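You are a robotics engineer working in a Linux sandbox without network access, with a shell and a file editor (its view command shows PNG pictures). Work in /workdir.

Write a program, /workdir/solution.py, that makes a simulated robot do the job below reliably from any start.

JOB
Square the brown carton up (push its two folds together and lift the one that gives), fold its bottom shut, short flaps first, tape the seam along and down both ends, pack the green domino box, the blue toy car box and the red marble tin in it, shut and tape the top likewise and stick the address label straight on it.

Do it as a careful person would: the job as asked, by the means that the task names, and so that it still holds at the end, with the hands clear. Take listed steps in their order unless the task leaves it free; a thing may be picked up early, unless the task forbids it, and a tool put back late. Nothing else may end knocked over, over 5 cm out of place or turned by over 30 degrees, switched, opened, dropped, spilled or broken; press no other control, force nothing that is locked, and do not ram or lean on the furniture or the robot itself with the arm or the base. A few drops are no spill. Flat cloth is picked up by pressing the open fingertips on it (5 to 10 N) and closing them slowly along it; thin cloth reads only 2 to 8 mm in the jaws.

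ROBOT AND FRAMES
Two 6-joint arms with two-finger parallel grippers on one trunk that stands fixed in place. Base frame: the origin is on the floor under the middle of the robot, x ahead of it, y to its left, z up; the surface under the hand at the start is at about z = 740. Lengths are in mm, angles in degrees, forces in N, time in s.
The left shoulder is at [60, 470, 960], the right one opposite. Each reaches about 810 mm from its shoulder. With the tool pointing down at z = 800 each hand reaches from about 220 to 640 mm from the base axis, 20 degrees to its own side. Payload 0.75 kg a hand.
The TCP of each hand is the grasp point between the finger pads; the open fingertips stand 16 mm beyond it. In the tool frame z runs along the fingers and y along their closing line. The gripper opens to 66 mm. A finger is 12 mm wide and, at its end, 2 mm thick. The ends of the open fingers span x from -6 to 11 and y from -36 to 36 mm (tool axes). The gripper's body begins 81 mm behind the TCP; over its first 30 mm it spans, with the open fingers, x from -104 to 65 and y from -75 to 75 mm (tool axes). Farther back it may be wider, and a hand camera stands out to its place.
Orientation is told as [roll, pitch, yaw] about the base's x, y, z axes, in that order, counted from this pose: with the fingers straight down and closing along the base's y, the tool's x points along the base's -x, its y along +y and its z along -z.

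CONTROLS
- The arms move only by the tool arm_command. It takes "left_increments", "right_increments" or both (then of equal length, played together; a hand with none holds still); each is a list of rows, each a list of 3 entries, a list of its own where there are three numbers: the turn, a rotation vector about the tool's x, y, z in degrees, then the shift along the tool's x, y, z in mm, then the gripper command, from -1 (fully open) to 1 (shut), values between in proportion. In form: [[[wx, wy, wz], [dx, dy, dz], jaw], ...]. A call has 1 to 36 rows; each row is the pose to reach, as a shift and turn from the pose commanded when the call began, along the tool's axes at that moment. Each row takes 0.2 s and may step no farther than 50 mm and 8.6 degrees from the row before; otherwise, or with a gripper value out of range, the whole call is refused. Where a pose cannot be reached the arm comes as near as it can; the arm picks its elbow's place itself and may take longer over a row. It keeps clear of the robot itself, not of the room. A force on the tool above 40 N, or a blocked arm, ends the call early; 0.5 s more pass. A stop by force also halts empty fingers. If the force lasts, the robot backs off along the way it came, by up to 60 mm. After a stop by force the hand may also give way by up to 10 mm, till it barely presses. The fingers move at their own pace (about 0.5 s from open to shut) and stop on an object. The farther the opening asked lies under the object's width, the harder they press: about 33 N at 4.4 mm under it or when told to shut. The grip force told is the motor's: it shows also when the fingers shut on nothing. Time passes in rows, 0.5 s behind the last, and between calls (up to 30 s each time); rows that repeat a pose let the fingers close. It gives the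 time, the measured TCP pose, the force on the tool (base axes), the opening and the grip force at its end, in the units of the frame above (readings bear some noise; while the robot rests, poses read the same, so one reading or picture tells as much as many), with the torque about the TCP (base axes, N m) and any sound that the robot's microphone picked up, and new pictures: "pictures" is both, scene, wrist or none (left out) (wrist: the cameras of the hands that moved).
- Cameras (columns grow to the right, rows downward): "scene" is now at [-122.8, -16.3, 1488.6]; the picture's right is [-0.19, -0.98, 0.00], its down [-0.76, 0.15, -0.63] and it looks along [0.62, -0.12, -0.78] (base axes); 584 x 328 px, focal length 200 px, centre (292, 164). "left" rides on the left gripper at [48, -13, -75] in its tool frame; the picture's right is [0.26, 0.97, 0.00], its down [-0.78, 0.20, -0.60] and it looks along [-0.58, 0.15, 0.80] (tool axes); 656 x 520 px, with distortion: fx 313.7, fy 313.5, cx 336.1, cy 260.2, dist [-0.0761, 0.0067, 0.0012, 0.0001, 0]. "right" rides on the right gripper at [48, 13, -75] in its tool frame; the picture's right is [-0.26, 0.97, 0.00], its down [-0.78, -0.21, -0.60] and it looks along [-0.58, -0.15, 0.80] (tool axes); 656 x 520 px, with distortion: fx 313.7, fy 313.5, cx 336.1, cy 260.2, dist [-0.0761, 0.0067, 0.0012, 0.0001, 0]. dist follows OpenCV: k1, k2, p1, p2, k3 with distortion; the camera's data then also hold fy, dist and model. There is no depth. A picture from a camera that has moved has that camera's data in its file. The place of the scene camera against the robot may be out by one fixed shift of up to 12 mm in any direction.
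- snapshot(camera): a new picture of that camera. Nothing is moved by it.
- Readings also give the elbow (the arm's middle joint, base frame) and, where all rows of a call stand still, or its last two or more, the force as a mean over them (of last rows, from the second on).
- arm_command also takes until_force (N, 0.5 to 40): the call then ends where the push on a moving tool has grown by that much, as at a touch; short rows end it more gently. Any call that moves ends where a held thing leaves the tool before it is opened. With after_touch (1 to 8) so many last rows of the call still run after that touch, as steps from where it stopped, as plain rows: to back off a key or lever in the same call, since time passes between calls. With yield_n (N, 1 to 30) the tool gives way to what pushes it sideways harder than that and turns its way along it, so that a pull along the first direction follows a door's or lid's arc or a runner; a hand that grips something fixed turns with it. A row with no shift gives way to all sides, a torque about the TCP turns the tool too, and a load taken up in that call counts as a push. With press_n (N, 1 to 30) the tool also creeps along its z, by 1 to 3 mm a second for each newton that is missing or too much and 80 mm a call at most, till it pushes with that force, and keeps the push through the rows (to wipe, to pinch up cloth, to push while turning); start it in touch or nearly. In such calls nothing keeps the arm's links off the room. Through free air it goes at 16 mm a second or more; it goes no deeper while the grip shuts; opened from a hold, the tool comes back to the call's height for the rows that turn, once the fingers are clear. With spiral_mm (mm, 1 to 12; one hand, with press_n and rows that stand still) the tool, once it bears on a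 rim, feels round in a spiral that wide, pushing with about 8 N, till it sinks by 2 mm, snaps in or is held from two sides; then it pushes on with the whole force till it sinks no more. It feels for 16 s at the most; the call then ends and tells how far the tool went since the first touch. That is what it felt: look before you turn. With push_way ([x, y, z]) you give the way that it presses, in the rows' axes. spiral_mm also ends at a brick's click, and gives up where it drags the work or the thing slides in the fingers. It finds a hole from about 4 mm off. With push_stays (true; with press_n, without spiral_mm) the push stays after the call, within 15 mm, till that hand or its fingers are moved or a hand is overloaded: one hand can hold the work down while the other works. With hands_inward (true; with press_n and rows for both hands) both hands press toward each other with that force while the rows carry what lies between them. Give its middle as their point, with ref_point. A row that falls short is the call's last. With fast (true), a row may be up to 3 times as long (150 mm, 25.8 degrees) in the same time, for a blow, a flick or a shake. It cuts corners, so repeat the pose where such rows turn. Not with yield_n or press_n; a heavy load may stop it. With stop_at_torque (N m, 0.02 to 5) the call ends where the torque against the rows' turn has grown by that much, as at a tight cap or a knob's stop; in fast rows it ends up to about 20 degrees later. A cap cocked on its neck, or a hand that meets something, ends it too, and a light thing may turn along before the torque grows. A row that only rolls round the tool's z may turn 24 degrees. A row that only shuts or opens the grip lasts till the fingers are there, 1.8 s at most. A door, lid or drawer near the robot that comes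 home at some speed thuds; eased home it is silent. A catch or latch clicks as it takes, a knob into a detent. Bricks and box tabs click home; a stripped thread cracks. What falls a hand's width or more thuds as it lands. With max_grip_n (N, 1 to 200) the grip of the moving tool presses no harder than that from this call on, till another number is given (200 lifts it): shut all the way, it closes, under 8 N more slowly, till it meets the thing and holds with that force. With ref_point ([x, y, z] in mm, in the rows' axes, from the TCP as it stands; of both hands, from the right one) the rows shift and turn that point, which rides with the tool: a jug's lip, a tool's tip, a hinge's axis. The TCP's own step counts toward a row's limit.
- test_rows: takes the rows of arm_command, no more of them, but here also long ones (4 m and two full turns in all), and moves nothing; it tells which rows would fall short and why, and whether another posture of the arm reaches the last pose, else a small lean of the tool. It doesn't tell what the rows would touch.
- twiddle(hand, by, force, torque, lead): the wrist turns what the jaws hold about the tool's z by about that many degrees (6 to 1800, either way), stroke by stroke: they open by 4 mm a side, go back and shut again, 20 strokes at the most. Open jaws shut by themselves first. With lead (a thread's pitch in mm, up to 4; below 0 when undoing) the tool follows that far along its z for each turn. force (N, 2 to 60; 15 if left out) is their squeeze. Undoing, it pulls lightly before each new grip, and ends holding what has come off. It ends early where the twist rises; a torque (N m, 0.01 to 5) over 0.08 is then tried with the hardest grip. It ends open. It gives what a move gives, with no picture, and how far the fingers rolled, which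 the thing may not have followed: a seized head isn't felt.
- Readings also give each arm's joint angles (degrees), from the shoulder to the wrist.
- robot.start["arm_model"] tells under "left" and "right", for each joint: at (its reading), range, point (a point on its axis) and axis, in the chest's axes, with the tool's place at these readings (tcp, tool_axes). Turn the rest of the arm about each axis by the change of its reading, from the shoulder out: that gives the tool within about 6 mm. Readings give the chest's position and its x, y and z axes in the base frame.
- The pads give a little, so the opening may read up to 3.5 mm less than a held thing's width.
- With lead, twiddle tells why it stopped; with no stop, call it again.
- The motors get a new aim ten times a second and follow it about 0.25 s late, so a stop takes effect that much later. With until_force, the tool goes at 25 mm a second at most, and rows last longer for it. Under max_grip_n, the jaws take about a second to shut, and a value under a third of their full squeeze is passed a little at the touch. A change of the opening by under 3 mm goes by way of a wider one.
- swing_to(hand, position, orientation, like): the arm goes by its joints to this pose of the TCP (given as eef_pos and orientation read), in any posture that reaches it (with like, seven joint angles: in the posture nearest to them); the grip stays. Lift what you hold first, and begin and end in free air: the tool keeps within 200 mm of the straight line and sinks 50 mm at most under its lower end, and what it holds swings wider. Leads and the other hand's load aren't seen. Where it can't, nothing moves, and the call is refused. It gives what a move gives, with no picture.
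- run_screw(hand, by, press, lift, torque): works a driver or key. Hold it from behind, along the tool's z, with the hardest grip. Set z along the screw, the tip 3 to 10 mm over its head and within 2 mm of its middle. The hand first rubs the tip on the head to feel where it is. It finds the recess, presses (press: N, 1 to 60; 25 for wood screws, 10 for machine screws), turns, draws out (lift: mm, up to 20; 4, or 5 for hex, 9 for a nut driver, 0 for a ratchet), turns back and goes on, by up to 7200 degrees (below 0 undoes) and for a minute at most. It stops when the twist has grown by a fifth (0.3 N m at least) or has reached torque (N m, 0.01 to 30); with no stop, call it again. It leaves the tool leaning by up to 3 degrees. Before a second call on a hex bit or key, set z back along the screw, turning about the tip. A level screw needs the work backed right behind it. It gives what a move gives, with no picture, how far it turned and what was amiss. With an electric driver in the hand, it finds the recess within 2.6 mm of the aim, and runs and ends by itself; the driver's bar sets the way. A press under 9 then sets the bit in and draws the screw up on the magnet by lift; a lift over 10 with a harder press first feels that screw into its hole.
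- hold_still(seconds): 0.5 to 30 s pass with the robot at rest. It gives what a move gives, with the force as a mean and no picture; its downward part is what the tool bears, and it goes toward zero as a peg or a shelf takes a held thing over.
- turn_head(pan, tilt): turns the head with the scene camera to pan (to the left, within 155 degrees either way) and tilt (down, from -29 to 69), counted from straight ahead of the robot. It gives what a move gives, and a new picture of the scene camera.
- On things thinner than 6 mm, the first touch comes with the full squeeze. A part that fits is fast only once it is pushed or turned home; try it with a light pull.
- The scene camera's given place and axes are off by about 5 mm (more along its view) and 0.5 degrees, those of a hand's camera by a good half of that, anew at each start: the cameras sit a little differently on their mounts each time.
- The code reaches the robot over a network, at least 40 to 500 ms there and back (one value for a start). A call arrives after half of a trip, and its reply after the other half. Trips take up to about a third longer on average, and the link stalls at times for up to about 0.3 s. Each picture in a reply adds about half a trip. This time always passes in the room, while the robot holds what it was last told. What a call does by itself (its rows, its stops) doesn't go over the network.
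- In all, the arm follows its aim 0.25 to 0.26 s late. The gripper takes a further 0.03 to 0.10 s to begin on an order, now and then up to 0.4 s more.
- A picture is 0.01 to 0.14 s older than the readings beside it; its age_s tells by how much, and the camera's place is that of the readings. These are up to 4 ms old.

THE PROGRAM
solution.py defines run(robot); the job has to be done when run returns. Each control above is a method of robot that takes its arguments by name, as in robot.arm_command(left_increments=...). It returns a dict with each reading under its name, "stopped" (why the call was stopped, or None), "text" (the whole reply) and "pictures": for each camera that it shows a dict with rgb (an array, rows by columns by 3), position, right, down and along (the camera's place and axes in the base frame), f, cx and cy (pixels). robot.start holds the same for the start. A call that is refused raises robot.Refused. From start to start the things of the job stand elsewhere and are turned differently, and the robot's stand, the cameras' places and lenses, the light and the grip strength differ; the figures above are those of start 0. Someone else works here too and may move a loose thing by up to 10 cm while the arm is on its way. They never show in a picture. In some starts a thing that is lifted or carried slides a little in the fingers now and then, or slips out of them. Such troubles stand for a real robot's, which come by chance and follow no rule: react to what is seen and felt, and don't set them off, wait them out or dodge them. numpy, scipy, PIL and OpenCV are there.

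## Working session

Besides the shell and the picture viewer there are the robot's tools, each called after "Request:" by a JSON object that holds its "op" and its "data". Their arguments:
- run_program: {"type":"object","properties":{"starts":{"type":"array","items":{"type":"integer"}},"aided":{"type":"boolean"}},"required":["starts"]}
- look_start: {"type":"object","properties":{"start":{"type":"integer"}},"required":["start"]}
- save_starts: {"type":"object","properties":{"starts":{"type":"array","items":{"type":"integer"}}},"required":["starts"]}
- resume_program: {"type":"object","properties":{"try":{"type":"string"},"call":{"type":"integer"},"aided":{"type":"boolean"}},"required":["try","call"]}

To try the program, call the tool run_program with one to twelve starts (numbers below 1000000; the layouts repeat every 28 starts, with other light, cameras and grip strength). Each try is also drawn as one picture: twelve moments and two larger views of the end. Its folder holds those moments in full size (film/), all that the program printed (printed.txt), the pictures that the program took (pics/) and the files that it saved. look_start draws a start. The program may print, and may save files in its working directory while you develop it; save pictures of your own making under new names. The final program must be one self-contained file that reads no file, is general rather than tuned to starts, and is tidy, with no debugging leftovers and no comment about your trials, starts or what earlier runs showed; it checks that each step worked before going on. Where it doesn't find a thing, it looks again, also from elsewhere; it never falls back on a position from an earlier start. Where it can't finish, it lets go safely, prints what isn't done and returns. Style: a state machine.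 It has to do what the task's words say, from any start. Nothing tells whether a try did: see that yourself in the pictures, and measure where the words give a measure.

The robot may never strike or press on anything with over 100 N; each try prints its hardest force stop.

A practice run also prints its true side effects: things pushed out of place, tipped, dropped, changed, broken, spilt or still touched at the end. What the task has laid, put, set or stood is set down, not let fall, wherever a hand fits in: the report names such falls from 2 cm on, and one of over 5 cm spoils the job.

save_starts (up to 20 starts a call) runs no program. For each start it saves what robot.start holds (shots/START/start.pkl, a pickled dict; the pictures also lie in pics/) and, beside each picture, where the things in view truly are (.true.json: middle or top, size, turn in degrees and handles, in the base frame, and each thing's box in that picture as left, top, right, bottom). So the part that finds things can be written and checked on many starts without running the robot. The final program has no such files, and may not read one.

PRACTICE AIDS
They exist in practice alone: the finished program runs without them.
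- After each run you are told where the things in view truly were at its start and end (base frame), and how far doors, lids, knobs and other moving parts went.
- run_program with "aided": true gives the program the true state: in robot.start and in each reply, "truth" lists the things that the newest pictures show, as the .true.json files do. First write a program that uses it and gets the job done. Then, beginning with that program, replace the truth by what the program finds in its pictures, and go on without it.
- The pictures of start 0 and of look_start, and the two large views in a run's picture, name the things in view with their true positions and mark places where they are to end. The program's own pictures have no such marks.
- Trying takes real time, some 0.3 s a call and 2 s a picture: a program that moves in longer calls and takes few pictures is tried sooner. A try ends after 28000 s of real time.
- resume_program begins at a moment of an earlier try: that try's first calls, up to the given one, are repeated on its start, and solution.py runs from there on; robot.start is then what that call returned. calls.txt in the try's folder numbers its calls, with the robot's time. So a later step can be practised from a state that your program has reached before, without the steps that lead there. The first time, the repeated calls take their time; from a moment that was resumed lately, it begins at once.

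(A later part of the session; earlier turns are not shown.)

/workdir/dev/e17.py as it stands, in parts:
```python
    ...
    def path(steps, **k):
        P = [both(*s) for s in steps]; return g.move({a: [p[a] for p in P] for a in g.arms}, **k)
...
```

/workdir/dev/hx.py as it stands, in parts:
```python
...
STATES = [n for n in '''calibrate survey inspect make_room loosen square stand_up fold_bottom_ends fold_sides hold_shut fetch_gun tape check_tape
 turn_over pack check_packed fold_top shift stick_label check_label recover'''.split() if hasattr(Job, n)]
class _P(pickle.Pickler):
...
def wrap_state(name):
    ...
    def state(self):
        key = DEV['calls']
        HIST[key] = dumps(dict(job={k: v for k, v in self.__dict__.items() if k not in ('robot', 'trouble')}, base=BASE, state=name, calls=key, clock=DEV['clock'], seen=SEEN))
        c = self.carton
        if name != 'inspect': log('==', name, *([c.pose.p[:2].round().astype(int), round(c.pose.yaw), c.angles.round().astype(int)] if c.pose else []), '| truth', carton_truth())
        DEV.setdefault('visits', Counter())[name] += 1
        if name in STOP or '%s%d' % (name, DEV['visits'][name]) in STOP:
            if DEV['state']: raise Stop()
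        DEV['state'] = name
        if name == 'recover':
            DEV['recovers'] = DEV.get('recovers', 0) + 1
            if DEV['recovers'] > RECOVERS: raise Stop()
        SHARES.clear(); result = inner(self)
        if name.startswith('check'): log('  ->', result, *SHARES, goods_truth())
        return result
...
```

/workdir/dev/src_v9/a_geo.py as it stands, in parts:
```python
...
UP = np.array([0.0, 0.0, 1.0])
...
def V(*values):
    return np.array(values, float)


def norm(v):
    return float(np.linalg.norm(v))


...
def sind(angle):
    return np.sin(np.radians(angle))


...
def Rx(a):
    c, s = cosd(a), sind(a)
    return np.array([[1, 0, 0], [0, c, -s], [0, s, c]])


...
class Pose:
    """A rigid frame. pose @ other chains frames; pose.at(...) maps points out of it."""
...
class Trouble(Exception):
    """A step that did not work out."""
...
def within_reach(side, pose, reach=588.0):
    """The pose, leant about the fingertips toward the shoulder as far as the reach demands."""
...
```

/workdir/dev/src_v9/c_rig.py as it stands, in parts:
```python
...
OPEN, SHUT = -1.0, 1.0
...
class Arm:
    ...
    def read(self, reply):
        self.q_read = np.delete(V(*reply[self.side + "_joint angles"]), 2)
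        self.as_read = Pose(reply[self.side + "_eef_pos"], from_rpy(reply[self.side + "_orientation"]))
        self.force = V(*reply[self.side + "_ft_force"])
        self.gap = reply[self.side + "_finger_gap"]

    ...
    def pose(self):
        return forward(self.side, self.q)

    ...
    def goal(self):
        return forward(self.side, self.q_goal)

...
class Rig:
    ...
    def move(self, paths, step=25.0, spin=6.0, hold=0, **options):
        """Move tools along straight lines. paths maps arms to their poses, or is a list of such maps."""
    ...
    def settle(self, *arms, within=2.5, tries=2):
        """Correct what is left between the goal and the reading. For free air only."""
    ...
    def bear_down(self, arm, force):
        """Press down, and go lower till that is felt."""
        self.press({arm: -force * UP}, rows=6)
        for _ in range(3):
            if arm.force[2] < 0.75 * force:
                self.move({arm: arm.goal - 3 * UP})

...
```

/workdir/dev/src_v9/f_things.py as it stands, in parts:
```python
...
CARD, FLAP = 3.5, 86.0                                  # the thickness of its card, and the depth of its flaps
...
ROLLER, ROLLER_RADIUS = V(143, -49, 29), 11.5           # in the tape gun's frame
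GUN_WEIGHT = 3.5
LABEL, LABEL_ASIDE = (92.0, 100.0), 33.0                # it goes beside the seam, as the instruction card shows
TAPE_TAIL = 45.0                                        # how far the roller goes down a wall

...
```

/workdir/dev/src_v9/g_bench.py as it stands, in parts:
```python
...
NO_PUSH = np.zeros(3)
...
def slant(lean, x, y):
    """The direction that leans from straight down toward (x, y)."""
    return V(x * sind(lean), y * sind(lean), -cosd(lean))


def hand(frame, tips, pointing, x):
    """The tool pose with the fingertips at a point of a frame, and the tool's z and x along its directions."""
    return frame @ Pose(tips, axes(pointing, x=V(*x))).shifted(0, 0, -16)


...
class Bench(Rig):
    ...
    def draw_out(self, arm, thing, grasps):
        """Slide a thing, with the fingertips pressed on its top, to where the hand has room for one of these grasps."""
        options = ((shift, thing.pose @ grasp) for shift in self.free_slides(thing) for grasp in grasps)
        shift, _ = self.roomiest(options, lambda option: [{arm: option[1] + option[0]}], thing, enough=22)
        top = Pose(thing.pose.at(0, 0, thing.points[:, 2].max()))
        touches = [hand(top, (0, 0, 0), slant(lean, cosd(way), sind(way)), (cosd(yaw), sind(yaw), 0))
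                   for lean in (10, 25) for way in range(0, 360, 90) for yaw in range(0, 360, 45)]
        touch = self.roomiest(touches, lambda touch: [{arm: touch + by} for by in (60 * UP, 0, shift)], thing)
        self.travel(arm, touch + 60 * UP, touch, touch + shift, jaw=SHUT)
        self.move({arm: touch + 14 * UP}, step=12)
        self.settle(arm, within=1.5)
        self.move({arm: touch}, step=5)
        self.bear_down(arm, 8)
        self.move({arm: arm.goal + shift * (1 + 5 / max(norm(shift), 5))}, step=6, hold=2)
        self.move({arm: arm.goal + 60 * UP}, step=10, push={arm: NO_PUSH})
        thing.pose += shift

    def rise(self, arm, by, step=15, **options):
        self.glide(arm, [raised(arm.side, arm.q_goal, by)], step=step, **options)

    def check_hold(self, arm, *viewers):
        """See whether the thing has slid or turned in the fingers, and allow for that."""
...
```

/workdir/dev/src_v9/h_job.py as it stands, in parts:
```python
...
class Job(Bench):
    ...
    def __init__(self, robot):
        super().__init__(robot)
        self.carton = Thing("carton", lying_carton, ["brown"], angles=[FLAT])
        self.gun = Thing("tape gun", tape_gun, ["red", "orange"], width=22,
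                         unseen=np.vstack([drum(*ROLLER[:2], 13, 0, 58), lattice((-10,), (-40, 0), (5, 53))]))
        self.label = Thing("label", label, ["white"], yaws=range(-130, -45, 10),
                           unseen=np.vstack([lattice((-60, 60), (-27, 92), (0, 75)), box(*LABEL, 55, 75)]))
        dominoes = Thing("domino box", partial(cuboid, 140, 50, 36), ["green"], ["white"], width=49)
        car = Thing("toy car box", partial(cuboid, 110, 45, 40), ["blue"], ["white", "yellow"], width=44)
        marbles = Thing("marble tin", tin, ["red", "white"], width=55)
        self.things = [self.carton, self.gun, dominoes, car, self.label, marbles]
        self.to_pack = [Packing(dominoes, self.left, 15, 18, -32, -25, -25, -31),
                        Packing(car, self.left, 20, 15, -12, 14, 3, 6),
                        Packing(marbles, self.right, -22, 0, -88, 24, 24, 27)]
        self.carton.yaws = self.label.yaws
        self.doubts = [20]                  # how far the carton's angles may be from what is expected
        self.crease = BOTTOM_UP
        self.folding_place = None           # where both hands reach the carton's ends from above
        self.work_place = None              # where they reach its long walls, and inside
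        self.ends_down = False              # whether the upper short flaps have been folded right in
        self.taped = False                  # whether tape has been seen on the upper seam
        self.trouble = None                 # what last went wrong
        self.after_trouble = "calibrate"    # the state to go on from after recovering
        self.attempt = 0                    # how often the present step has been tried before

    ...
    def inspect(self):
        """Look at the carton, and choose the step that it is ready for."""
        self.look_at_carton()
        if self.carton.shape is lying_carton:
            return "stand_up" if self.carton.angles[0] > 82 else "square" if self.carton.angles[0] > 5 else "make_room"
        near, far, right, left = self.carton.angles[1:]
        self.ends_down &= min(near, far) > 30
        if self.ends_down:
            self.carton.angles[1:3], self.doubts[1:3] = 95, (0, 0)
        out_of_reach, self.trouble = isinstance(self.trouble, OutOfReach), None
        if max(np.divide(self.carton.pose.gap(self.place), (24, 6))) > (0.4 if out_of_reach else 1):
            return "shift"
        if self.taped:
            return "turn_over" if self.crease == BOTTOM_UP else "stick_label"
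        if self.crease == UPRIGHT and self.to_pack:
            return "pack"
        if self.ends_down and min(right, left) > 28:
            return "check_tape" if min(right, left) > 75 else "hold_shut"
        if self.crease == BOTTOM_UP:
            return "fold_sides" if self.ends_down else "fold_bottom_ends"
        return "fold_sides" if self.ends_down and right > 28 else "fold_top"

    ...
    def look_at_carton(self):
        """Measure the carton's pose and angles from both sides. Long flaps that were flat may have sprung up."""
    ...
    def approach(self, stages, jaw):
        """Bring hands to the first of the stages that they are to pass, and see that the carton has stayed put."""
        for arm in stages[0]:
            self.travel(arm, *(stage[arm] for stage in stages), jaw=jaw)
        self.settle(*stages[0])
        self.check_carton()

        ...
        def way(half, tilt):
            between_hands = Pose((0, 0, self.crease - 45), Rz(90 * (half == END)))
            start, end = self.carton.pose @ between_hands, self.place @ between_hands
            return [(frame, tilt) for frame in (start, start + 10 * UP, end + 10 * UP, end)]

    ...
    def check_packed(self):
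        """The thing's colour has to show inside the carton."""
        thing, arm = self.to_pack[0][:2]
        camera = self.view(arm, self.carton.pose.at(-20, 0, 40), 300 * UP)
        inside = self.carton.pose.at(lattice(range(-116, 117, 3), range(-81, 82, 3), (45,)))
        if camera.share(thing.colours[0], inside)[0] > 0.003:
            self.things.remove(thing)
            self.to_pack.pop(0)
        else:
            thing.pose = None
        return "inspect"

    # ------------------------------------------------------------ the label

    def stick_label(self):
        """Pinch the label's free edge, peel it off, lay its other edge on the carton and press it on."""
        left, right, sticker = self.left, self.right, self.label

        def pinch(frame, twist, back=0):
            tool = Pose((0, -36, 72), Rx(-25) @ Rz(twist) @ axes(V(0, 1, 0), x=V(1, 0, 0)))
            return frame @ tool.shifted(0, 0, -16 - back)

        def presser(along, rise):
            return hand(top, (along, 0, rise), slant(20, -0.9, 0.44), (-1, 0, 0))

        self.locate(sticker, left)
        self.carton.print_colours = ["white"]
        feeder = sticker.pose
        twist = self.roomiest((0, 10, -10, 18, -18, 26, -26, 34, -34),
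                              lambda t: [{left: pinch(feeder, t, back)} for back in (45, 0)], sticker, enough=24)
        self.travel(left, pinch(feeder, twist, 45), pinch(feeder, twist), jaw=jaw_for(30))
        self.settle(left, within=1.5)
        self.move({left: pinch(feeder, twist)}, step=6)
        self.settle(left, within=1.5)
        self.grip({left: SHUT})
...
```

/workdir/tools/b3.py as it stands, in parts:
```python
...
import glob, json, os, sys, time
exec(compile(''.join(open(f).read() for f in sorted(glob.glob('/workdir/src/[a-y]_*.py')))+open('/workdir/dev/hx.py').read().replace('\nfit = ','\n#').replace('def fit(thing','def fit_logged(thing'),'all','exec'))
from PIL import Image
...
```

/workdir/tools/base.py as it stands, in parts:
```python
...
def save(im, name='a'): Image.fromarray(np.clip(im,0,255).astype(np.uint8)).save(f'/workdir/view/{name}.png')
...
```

```bash
cd /workdir && sed -n '/def over_end/,/def hold_shut/p' src/h_job.py; python3 tools/fv.py 092 123 124 125 126 127 128 v
```

```text
    def over_end(self, frame, along, rise):
        """An open hand over an end of the carton, its fingers one behind the other along it."""
        return hand(frame, (along, 20, self.crease - 4 + rise), slant(15, 0, 1), (0, -1, 0))

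    def behind_short_flap(self, end, angle, away=0):
        """The inner finger behind a short flap, so that the outer one stays outside the wall."""
        out = np.interp(angle, (0, 24, 90), (18, 4, 2)) + away
        along = END + 31.5 - 50 * sind(angle) + out * cosd(angle)
        return self.over_end(self.carton.pose, end * along, 50 * cosd(angle) + 2 * sind(angle))

    def pinch_ends(self, ends, goal=None):
        """Pinch short flaps against their walls: from there they spring back to level.

        With a goal, the carton is shifted there by them.
        """
        def hands(frame, along, rise):
            return {arm: self.over_end(frame, end * along, rise) for arm, end in ends.items()}

        start = self.carton.pose
        self.move(hands(start, END - 6, -30), jaws={arm: [jaw_for(14)] for arm in ends}, step=4, hold=2)
        if max(arm.gap for arm in ends) > 28:
            raise Trouble("a short flap does not go right in")
        if goal:
            self.move([hands(start.blend(goal, t), END - 6, -30) for t in np.linspace(0, 1, 13)[1:]])
            self.carton.pose = goal
        self.move(hands(self.carton.pose, END - 12, -30), jaws={arm: [jaw_for(40)] for arm in ends}, hold=1)
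        self.move([{arm: within_reach(arm.side, pose) for arm, pose in hands(self.carton.pose, along, rise).items()}
                   for along, rise in ((END - 12, 30), (END + 35, 70))], step=10)
        self.ends_down = True

    def behind_long_flap(self, arm, along, angle, away=0):
        side, (lean, half, x) = SIDE[arm.side], (28, 8, (0, -1, 0)) if arm is self.left else (35, 2, (-1, 0, 0))
        flap = self.carton.pose @ Pose((along, side * (FLANK - CARD / 2), self.crease), Rx(side * angle))
        out = CARD / 2 + away + half * max(cosd(angle + lean), 0)
        tips = flap.at(0, side * out, np.interp(angle, (45, 90), (56, 50)))
        return within_reach(arm.side, hand(self.carton.pose, self.carton.pose.local(tips), slant(lean, 0, -side), x))

    def fold_long(self, arms, along):
        """Fold long flaps down with shut fingers, and keep them pressed."""
        flaps = {arm: 4 if arm is self.left else 3 for arm in arms}
        starts = {arm: min(self.carton.angles[flap], 45) for arm, flap in flaps.items()}
        outside = [{arm: within_reach(arm.side, self.behind_long_flap(arm, along, start, 25 + start / 2)
                                      + rise * max(40 - start, 0))
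                    for arm, start in starts.items()} for rise in (UP, 0 * UP)]
        arcs = [{arm: self.behind_long_flap(arm, along, start + t * (92 - start)) for arm, start in starts.items()}
                for t in np.linspace(0, 1, 11)]
        self.approach(outside + arcs, SHUT)
        self.doubts[3:] = 25, 25
        self.move(outside[1:] + arcs, step=10)
        self.press({arm: -14 * UP for arm in arms})
        self.carton.angles[list(flaps.values())] = 90
        if max(self.carton.pose.local(arm.tips)[2] for arm in arms) > self.crease + 16:
            raise Trouble("a long flap does not go down")

    def release_long(self, along):
        arcs = [{arm: self.behind_long_flap(arm, along, angle, away) for arm in self.arms}
                for angle, away in ((85, 4), (60, 4), (35, 6), (30, 50))]
        self.move(arcs[0], push={arm: NO_PUSH for arm in self.arms})
        self.move(arcs[1:], step=12)
        self.carton.angles[3:] = 44

    def fold_bottom_ends(self):
        ends = {self.left: -1, self.right: 1}
        arcs = [{arm: self.behind_short_flap(end, angle) for arm, end in ends.items()} for angle in range(0, 127, 9)]
        self.approach([{arm: self.behind_short_flap(end, 0, 20) for arm, end in ends.items()}] + arcs, OPEN)
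        self.carton.angles[1:3] = 40
        self.move(arcs, step=10)
        self.pinch_ends(ends, self.work_place @ Pose((0, 0, 0), Rz(7)))
        return "inspect"

    def fold_second(self, arm, along):
        """Fold a long flap while the other hand keeps its own one pressed, and so steadies the carton."""
        self.confirm(self.carton, [self.picture()], on_table(15, 6, *0 * self.carton.angles))
        self.fold_long([arm], along)

    def fold_sides(self):
        """Fold both long flaps at once, so that the light carton is not pushed away, unless one is half down."""
        half_down = [arm for arm, angle in zip((self.right, self.left), self.carton.angles[3:]) if angle > 28]
        self.fold_long(half_down or self.arms, -30)
        if half_down:
            self.fold_second(self.other(half_down[0]), -30)
        self.release_long(-30)
        return "inspect"

    def fold_top(self):
        """The left hand holds the near flap down and steadies the carton, till a long flap lies over the short ones."""
        left, right = self.arms

        def near(angle, away=0):
            flap = Pose((CARD / 2 - END, 65, self.crease - 4), Ry(angle))
            tips = flap.at(-CARD / 2 - away - 9 * abs(cosd(angle + 52)), 0, np.interp(angle, (30, 90), (52, 44)))
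            return hand(self.carton.pose, tips, slant(52, 1, 0), (-1, 0, 0))

        arcs = [{left: near(min(angle, 104)), right: self.behind_short_flap(1, angle)} for angle in range(0, 127, 9)]
        self.approach([{left: near(0, 22), right: self.behind_short_flap(1, 0, 20)}] + arcs, OPEN)
        self.carton.angles[1:3], self.doubts[1:3] = 40, (15, 15)
        self.move(arcs[:11], step=10)
        self.move(arcs[11:], step=10, push={left: -5 * UP})
        self.pinch_ends({right: 1})
        self.grip({left: jaw_for(48)}, push={left: self.carton.pose.R @ V(0, -5, -5)})
        self.carton.angles[1:3] = 95
        self.fold_long([right], -60)
        self.grip({left: OPEN})
        self.move({left: left.goal.shifted(0, 0, -85)}, step=12, push={left: NO_PUSH})
        self.fold_second(left, -60)
        self.release_long(-60)
        return "inspect"

    # ------------------------------------------------------------ taping

    def hold_shut(self):
123 down187 nearB254 farB256 down344 nearT465 farT467
124 down223 nearB287 farB289 down384 down396 down442 nearT502 farT504 down536
125 down199 nearB264 farB266 down378 down403 down415 down463 nearT524 farT526 down558
126 down211 nearB286 farB288 down385 down401
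127 down219 nearB285 farB287 down382 down394 down443 nearT507 farT509 down543
128 down222 nearB291 farB294 down386 down398 down446 nearT510 farT512 down544
```

View /workdir/view/a.png

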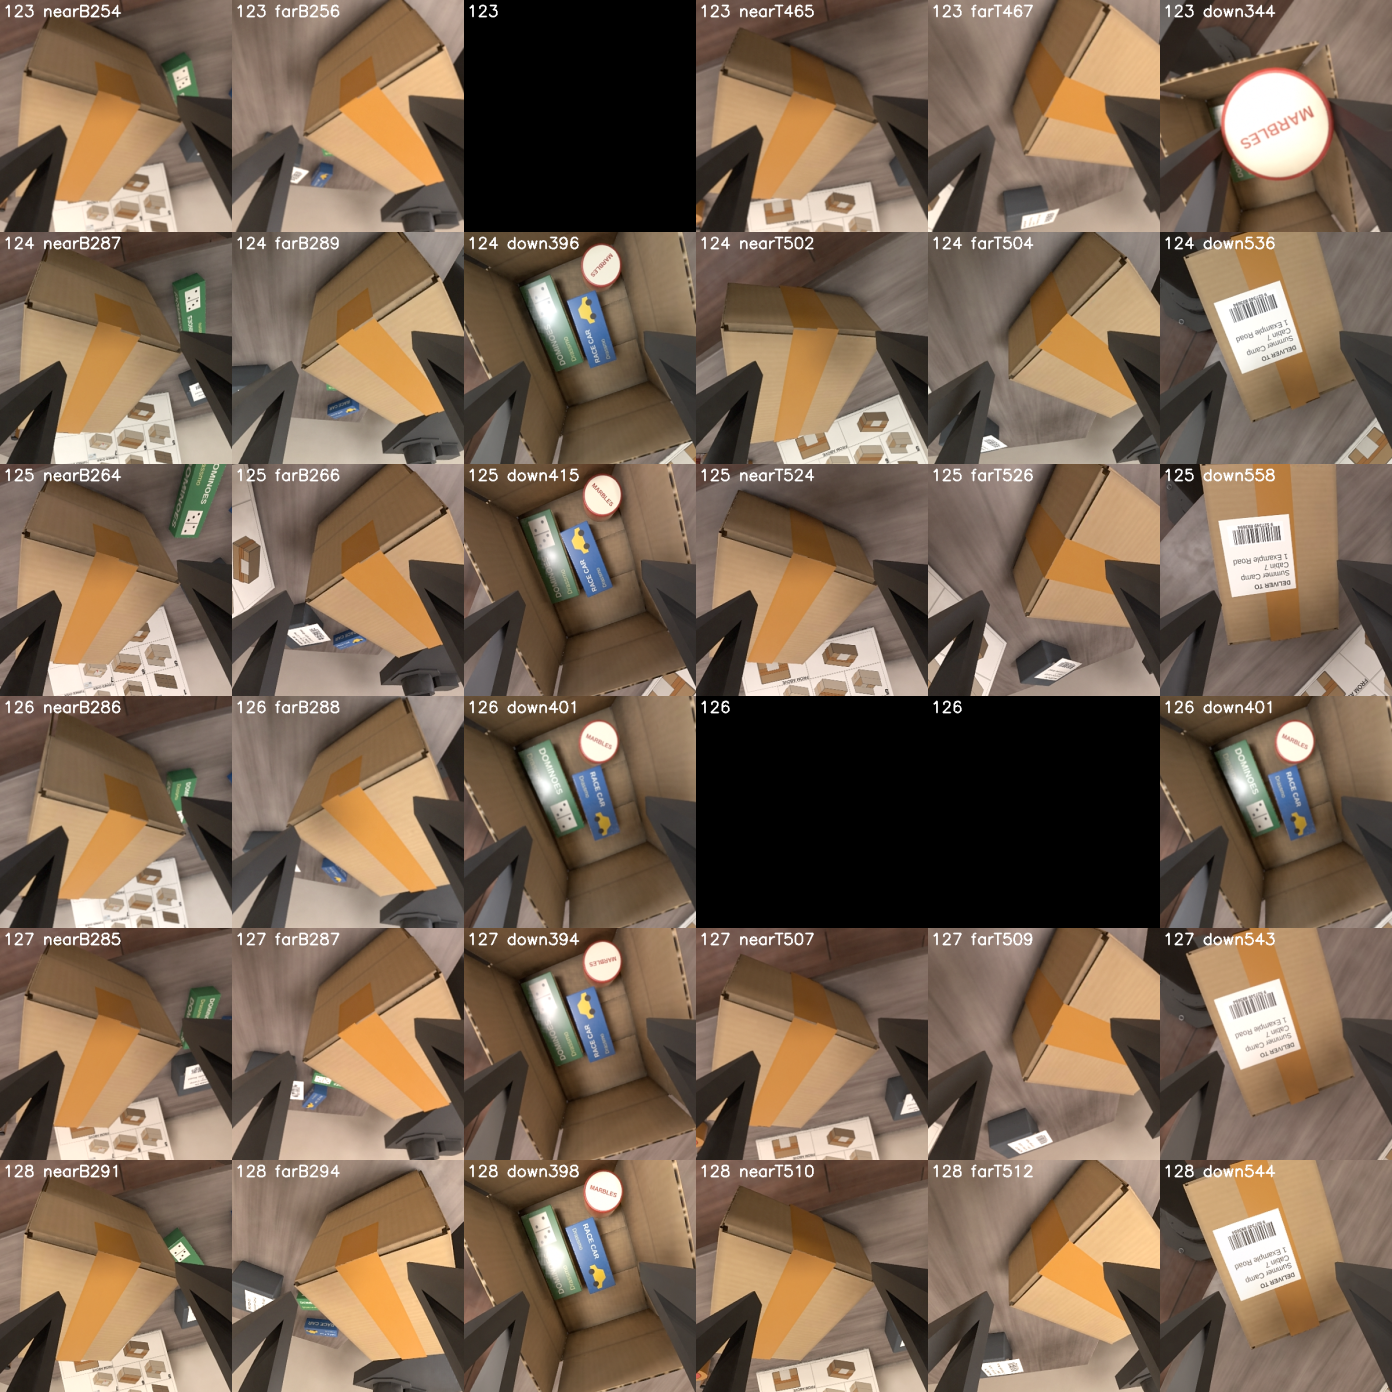

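```bash
cd /workdir && grep -h -E "inspect (blue|red)" runs/08[4-9]_start*/printed.txt | grep toy | sed 's/.*inspect //; s/ [0-9.]*\/[0-9.]* dom/ dom/' | awk '/^blue/{b=$0; sub(/.*toy/,"toy",b)} /^red/{print b, "=>", $0}' | cut -c1-130 | head -70; python3 - <<'EOF'
import glob,os,numpy as np,cv2
from PIL import Image
fs=[f for f in sorted(glob.glob('runs/092_start126/pics/*t.png'),key=lambda f:int(os.path.basename(f).split('_')[0])) if 335<int(os.path.basename(f).split('_')[0])<428]
print([os.path.basename(f) for f in fs])
ims=[cv2.putText(cv2.resize(np.array(Image.open(f).convert('RGB')),None,fx=.42,fy=.42,interpolation=cv2.INTER_AREA),os.path.basename(f),(4,16),0,.5,(255,255,255),1) for f in fs]
ims+=[0*ims[0]]*(-len(ims)%5)
Image.fromarray(np.vstack([np.hstack(ims[i:i+5]) for i in range(0,len(ims),5)])).save('view/a.png')
EOF
```

```text
toy [-10  11  27] 1/0 => red dom [-30 -48  25] -1/0 toy [-6 10 27] 1/0 mar [-86  53  33] 0/0
toy [-11  11  27] 2/0 => red dom [-30 -48  25] 0/0 toy [-9 11 27] 1/0 mar [-91  52  33] 0/0
toy [-11  14  27] 1/0 => red dom [-33 -47  25] 1/0 toy [-8 13 27] 0/0 mar [-90  52  33] 0/0
toy [-9 12 27] -1/0 => red dom [-34 -47  25] 0/0 toy [-5 10 27] 0/0 mar [-86  50  33] 0/0
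toy [-12  12  27] 0/0 => red dom [-31 -52  25] 0/0 toy [-9 10 27] 1/0 mar [-89  52  33] 0/0
toy [-11  13  27] 1/0 => red dom [-37 -45  25] 1/0 toy [-6 10 27] 2/0 mar [-90  46  33] 0/0
toy [-10  14  27] 1/0 => red dom [-31 -47  25] 2/0 toy [-9 12 27] 1/0 mar [-92  51  33] 0/0
toy [-11  13  27] 1/0 => red dom [-34 -47  25] 2/3 toy [-7 12 27] 1/0 mar [-88  52  33] 0/0
toy [-10  11  27] 1/0 => red dom [-29 -48  25] 1/0 toy [-4  8 27] 2/0 mar [-86  52  33] 0/0
toy [-10  12  27] -2/0 => red dom [-32 -52  25] -2/0 toy [-8 11 27] -2/0 mar [-88  46  33] 0/0
toy [-10  15  27] 1/0 => red dom [-32 -45  25] 0/0 toy [-6 13 27] 1/0 mar [-88  44  33] 0/0
toy [-13  11  27] 0/0 => red dom [-33 -52  25] -1/0 toy [-8  6 27] 2/0 mar [-85  55  33] 0/0
toy [-16  14  27] 0/0 => red dom [-32 -48  25] 3/0 toy [-9  9 27] 3/0 mar [-91  52  33] 0/0
toy [-12  12  27] 0/0 => red dom [-35 -50  25] 0/0 toy [-8 11 27] 0/0 mar [-91  50  33] 0/0
toy [-10  12  27] -1/0 => red dom [-33 -47  25] 0/0 toy [-5  9 27] 0/0 mar [-84  56  33] 0/0
toy [-11  11  27] 1/0 => red dom [-34 -51  25] 2/3 toy [-9 11 27] 1/0 mar [-91  43  33] 0/0
toy [-13  13  27] -1/0 => red dom [-31 -46  25] 0/0 toy [-9 11 27] 0/0 mar [-90  47  33] 0/0
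toy [-11   9  27] 1/0 => red dom [-30 -50  25] 1/0 toy [-7  7 27] 2/0 mar [-89  51  33] 0/0
toy [-13  14  27] 1/0 => red dom [-32 -47  25] 1/0 toy [-6  9 27] 3/0 mar [-88  45  33] 0/0
toy [-11  15  27] 0/0 => red dom [-33 -46  25] 1/0 toy [-6 13 27] 0/0 mar [-90  49  33] 0/0
toy [-12  11  27] -1/0 => red dom [-30 -50  25] -1/0 toy [-8  9 27] 0/0 mar [-87  53  33] 0/0
toy [-10  13  27] 0/0 => red dom [-30 -47  25] 1/0 toy [-8 12 27] 0/0 mar [-91  48  33] 0/0
toy [-11  11  27] -1/0 => red dom [-34 -51  25] 0/3 toy [-8  9 27] 0/0 mar [-88  52  33] 0/0
toy [-11  14  27] 1/0 => red dom [-32 -47  25] 2/0 toy [-6 12 27] 2/0 mar [-88  43  33] 0/0
toy [-11  13  27] 1/0 => red dom [-34 -48  25] 2/3 toy [-7 10 27] 2/0 mar [-89  41  33] 0/0
toy [-15  11  27] 0/0 => red dom [-32 -48  25] -2/0 toy [-9  6 27] 3/0 mar [-88  54  33] 0/0
toy [-12  11  27] 0/0 => red dom [-31 -51  25] 1/0 toy [-7  8 27] 1/0 mar [-89  52  33] 0/0
toy [-18  11  27] 0/0 => red dom [-35 -46  25] 1/3 toy [-10   4  27] 3/0 mar [-89  50  33] 0/0
toy [-11  10  27] 0/0 => red dom [-30 -52  25] -1/0 toy [-8  8 27] 2/0 mar [-89  52  33] 0/0
toy [-9 15 27] 0/0 => red dom [-30 -49  25] 5/0 toy [-5 14 27] 0/0 mar [-88  43  33] 0/0
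toy [-10  14  27] 1/0 => red dom [-33 -46  25] 1/0 toy [-5 12 27] 2/0 mar [-87  53  33] 0/0
toy [-11  14  27] 0/0 => red dom [-35 -49  25] 2/0 toy [-5 10 27] 1/0 mar [-86  54  33] 0/0
toy [-10  14  27] 1/0 => red dom [-31 -46  25] 2/0 toy [-6 12 27] 2/0 mar [-88  41  33] 0/0
toy [-13  12  27] 0/0 => red dom [-31 -53  25] 2/0 toy [-10  10  27] 1/0 mar [-91  50  33] 0/0
toy [-12  14  27] 1/0 => red dom [-35 -49  25] -2/0 toy [-8 12 27] 1/0 mar [-89  42  33] 0/0
toy [-12  11  27] 0/0 => red dom [-34 -48  25] 1/0 toy [-9  9 27] 1/0 mar [-88  53  33] 0/0
toy [-10  12  27] 1/0 => red dom [-33 -48  25] 0/0 toy [-7 10 27] 2/0 mar [-89  47  33] 0/0
toy [-15  15  27] 0/0 => red dom [-29 -48  25] 1/0 toy [-9 12 27] 1/0 mar [-90  44  33] 0/0
toy [-11  10  28] 0/0 => red dom [-35 -49  25] 2/3 toy [-7  8 27] 2/0 mar [-87  54  33] 0/0
toy [-8 13 27] -1/0 => red dom [-29 -46  25] 0/0 toy [-6 11 27] 0/0 mar [-86  50  33] 0/0
toy [-11  10  27] 0/0 => red dom [-34 -51  25] 2/3 toy [-7  7 27] 1/0 mar [-88  54  33] 0/0
toy [-9 11 27] -1/0 => red dom [-33 -50  25] -1/0 toy [-6 10 27] -1/0 mar [-86  52  33] 0/0
toy [-12  14  27] 1/0 => red dom [-32 -49  25] 1/0 toy [-6 12 27] 2/0 mar [-90  52  33] 0/0
toy [-12  12  27] 0/0 => red dom [-38 -49  25] -1/0 toy [-6  8 27] 2/0 mar [-87  53  33] 0/0
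toy [-10  13  27] 2/0 => red dom [-30 -48  25] 0/0 toy [-7 13 27] 2/0 mar [-88  54  33] 0/0
toy [-10  14  27] 0/0 => red dom [-33 -46  25] 1/3 toy [-6 12 27] 0/0 mar [-89  52  33] 0/0
toy [-12  14  27] 0/0 => red dom [-35 -46  25] -1/0 toy [-6 10 27] 1/0 mar [-88  52  33] 0/0
['338_left.png', '339_right.png', '342_left.png', '345_left.png', '352_left.png', '365_left.png', '368_left.png', '369_right.png', '372_right.png', '377_right.png', '385_right.png', '401_right.png', '404_left.png', '405_right.png', '422_left.png', '423_right.png']
```

View /workdir/view/a.png

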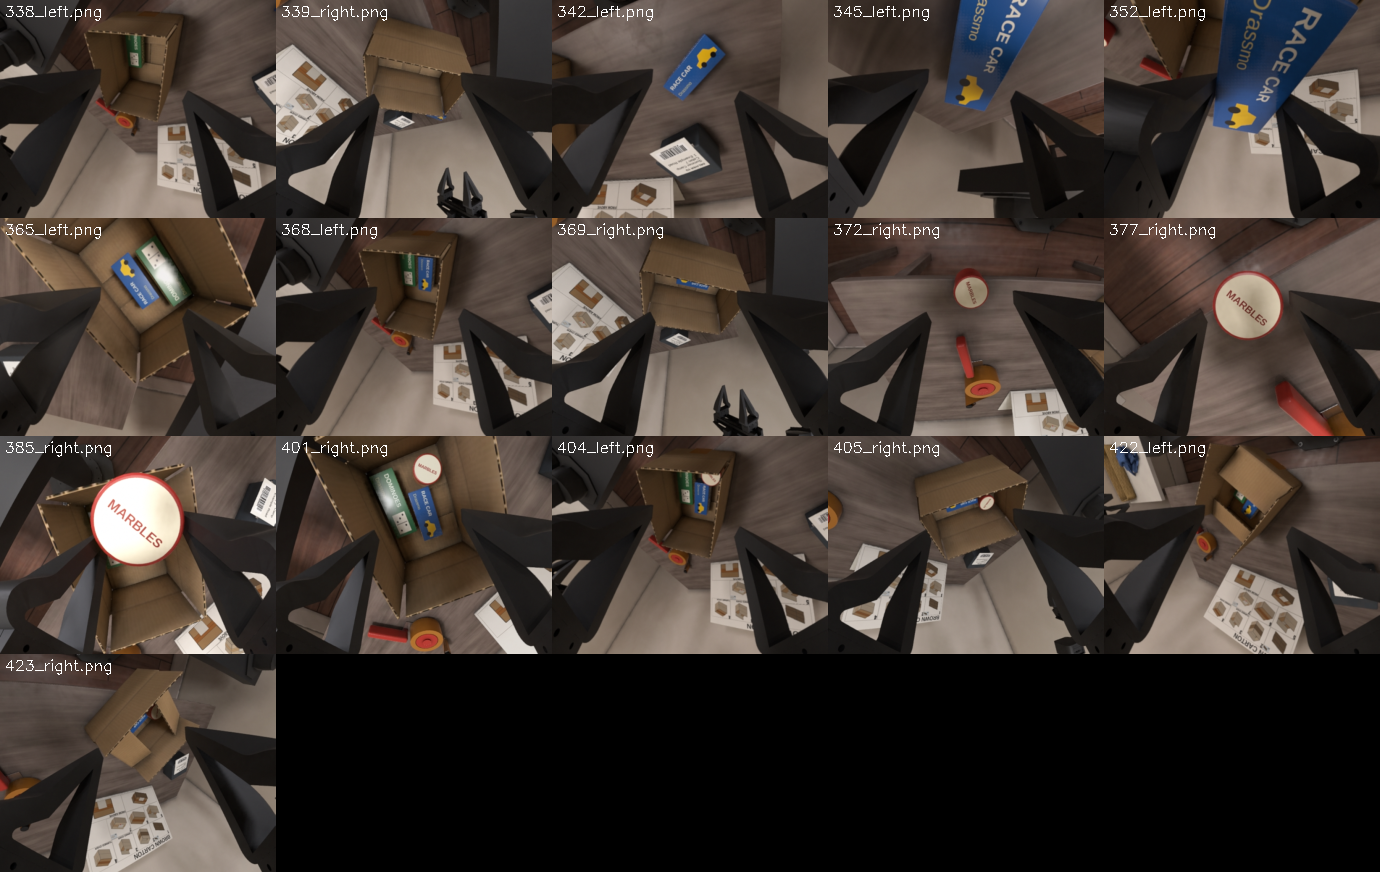

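```bash
cd /workdir && grep -n "def within_reach" -A14 src/a_geo.py src/b_route.py | cut -d- -f3- ; python3 - <<'EOF'
def sub(p,a,b):
    p='/workdir/'+p; s=open(p).read()
    assert s.count(a)==1,(a,s.count(a)); open(p,'w').write(s.replace(a,b))
sub('src/g_bench.py','''        self.move({arm: touch + 14 * UP}, step=12)
        self.settle(arm, within=1.5)
        self.move({arm: touch}, step=5)
        self.bear_down(arm, 8)
        self.move({arm: arm.goal + shift * (1 + 5 / max(norm(shift), 5))}, step=6, hold=2)
        self.move({arm: arm.goal + 60 * UP}, step=10, push={arm: NO_PUSH})
        thing.pose += shift
''','''        self.move({arm: touch + 14 * UP}, step=12)
        self.drag(arm, touch, shift)
        self.move({arm: arm.goal + 60 * UP}, step=10, push={arm: NO_PUSH})
        thing.pose += shift

    def drag(self, arm, touch, shift):
        """From just above, press the fingertips on a thing and slide it."""
        self.settle(arm, within=1.5)
        self.move({arm: touch}, step=5)
        self.bear_down(arm, 8)
        self.move({arm: arm.goal + shift * (1 + 5 / max(norm(shift), 5))}, step=6, hold=2)
''')
sub('src/h_job.py','''right > 28 else "fold_top"''','''right > 28 else "close_gap"''')
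sub('src/h_job.py','''            thing.pose = None
        return "inspect"
''','''            thing.pose = None
        return "inspect"

    def close_gap(self):
        """Slide the middle box up against the tin, out of the far flap's way."""
        left, carton = self.left, self.carton.pose

        def over_box(rise):
            tilt = np.interp(rise, (14, 50), (6, 14))
            frame = carton @ Pose((0, 96 * sind(tilt), 2 * CARD + CAR_BOX[2] + rise), Rx(tilt))
            return within_reach(left.side, hand(frame, (0, 0, 0), slant(20, 1, 0), (-1, 0, 0)), 592)

        way_in = [{left: over_box(rise)} for rise in (175, 110, 50, 14)]
        self.approach(way_in, SHUT)
        self.move(way_in, step=14)
        got_in = left.pose.p[2] - left.goal.p[2] < 13
        if got_in:
            self.drag(left, over_box(0), carton.R @ V(-12, 0, 0))
            self.move({left: left.goal + 12 * UP}, step=6, push={left: NO_PUSH})
        self.move(way_in[-2::-1], step=14)
        if not got_in:
            raise Trouble("the hand does not get into the carton")
        self.look_at_carton()
        return "fold_top"
''')
sub('src/h_job.py','partial(cuboid, 110, 45, 40)','partial(cuboid, *CAR_BOX)')
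sub('src/h_job.py','partial(cuboid, 140, 50, 36)','partial(cuboid, *DOMINO_BOX)')
sub('src/f_things.py','''GUN_WEIGHT = 3.5
''','''GUN_WEIGHT = 3.5
DOMINO_BOX, CAR_BOX = (140, 50, 36), (110, 45, 40)
''')
sub('dev/hx.py','check_packed fold_top','check_packed close_gap fold_top')
sub('dev/hx.py',"if name.startswith('check'): log","if name.startswith(('check', 'close')): log")
EOF
tools/mk stop=hold_shut2; cat tools/dry.py | head -30; grep -n "== fold_top" runs/089_start1{00,12,13}/printed.txt | cut -c1-90
```

```text
src/a_geo.py:212:def within_reach(side, pose, reach=588.0):
    """The pose, leant about the fingertips toward the shoulder as far as the reach demands."""
    tips = pose.at(0, 0, 16)
    for _ in range(40):
        wrist = pose.at(0, 0, -HAND)
        if norm(wrist - SHOULDER[side]) <= reach:
            break
        pose = pose.turned(unit(np.cross(wrist - tips, SHOULDER[side] - tips)), tips)
    return pose


def raised(side, q, rise, aside=(0, 0)):
    """Joint angles that put the TCP higher without use of the wrist, which may be near its dead point."""
    target, q = forward(side, q).p + V(*aside, rise), np.array(q)
    for _ in range(3):
built 13:10:21
"""kinematic dry run on the saved layouts: dry.py [starts] """
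import warnings; warnings.simplefilter('ignore')
import os; os.environ['OMP_NUM_THREADS']=os.environ['OPENBLAS_NUM_THREADS']='1'
import glob, sys, json, pickle, traceback
for _f in ['']: exec(compile(''.join(open(f).read() for f in sorted(glob.glob('/workdir/src/[a-y]_*.py'))), 'all', 'exec'))
np.set_printoptions(precision=0, suppress=True, linewidth=200)
def truth0(s):
    T={}
    for c in ['left','right','scene']:
        for t in json.load(open(f'/workdir/shots/{s}/pics/000_{c}.true.json'))['things']: T[t['name']]=t
    return T
NAMES={'carton':'brown carton','tape gun':'red tape gun','label':'address label','domino box':'green domino box','toy car box':'blue toy car box','marble tin':'red marble tin'}
class Fake:
    Refused = RuntimeError
    def __init__(s, n):
        s.start = pickle.load(open(f'/workdir/shots/{n}/start.pkl','rb')); s.calls=0; s.rows=0; s.pics=0
        s.q = {h: np.delete(V(*s.start[h+'_joint angles']),2) for h in SIDE}; s.gap={h:66. for h in SIDE}
    def reply(s):
        r = dict(stopped=None, text="heard: rip, snap"); s.calls+=1
        for h in SIDE:
            P = forward(h, s.q[h])
            r.update({h + '_joint angles': np.insert(s.q[h], 2, 0), h + '_eef_pos': P.p, h + '_orientation': to_rpy(P.R), h + '_ft_force': [0, 0, 10], h + '_finger_gap': s.gap[h]})
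        return r
    def __getattr__(s, n): return lambda **k: s.reply()
class Cam:
    def share(s,*a,**k): return 1.0,1.0
    def warmth(s,p): return 1.0*(len(p)<10)
CACHE={}; EDGES=json.load(open('/workdir/tools/edges.json')); table_edge=lambda c:EDGES[str(CUR['s'])]
STAT={}; CUR={}; EXTRA=json.load(open('/workdir/tools/extra.json'))
def stack():
runs/089_start100/printed.txt:87:#435 t1014 == fold_top [417 -73] -41 [-1  0  2 -1  4] | t
runs/089_start112/printed.txt:66:#341 t766 == fold_top [394 -72] -40 [ 0  0  4 -1  6] | tr
runs/089_start113/printed.txt:72:#342 t816 == fold_top [414 -75] -40 [-1  0  2 -1  4] | tr
```

```bash
cd /workdir && timeout 560 python3 tools/dry.py 0 3 7 14 16 25 2>&1 | grep -v "^$" | grep -i -E "close_gap|trouble|error|reach|done|Traceback|^[0-9]+ " | cut -c1-170 | tail -24; tools/mk
```

```text
3 calls 335 rows 3424 pics 95 time 1176 cpu 10
7 calls 324 rows 3319 pics 91 time 1137 cpu 10
16 calls 336 rows 3454 pics 95 time 1183 cpu 10
0 calls 326 rows 3390 pics 91 time 1153 cpu 10
14 calls 335 rows 3425 pics 95 time 1176 cpu 10
25 calls 327 rows 3419 pics 91 time 1160 cpu 9
built 13:11:00
```

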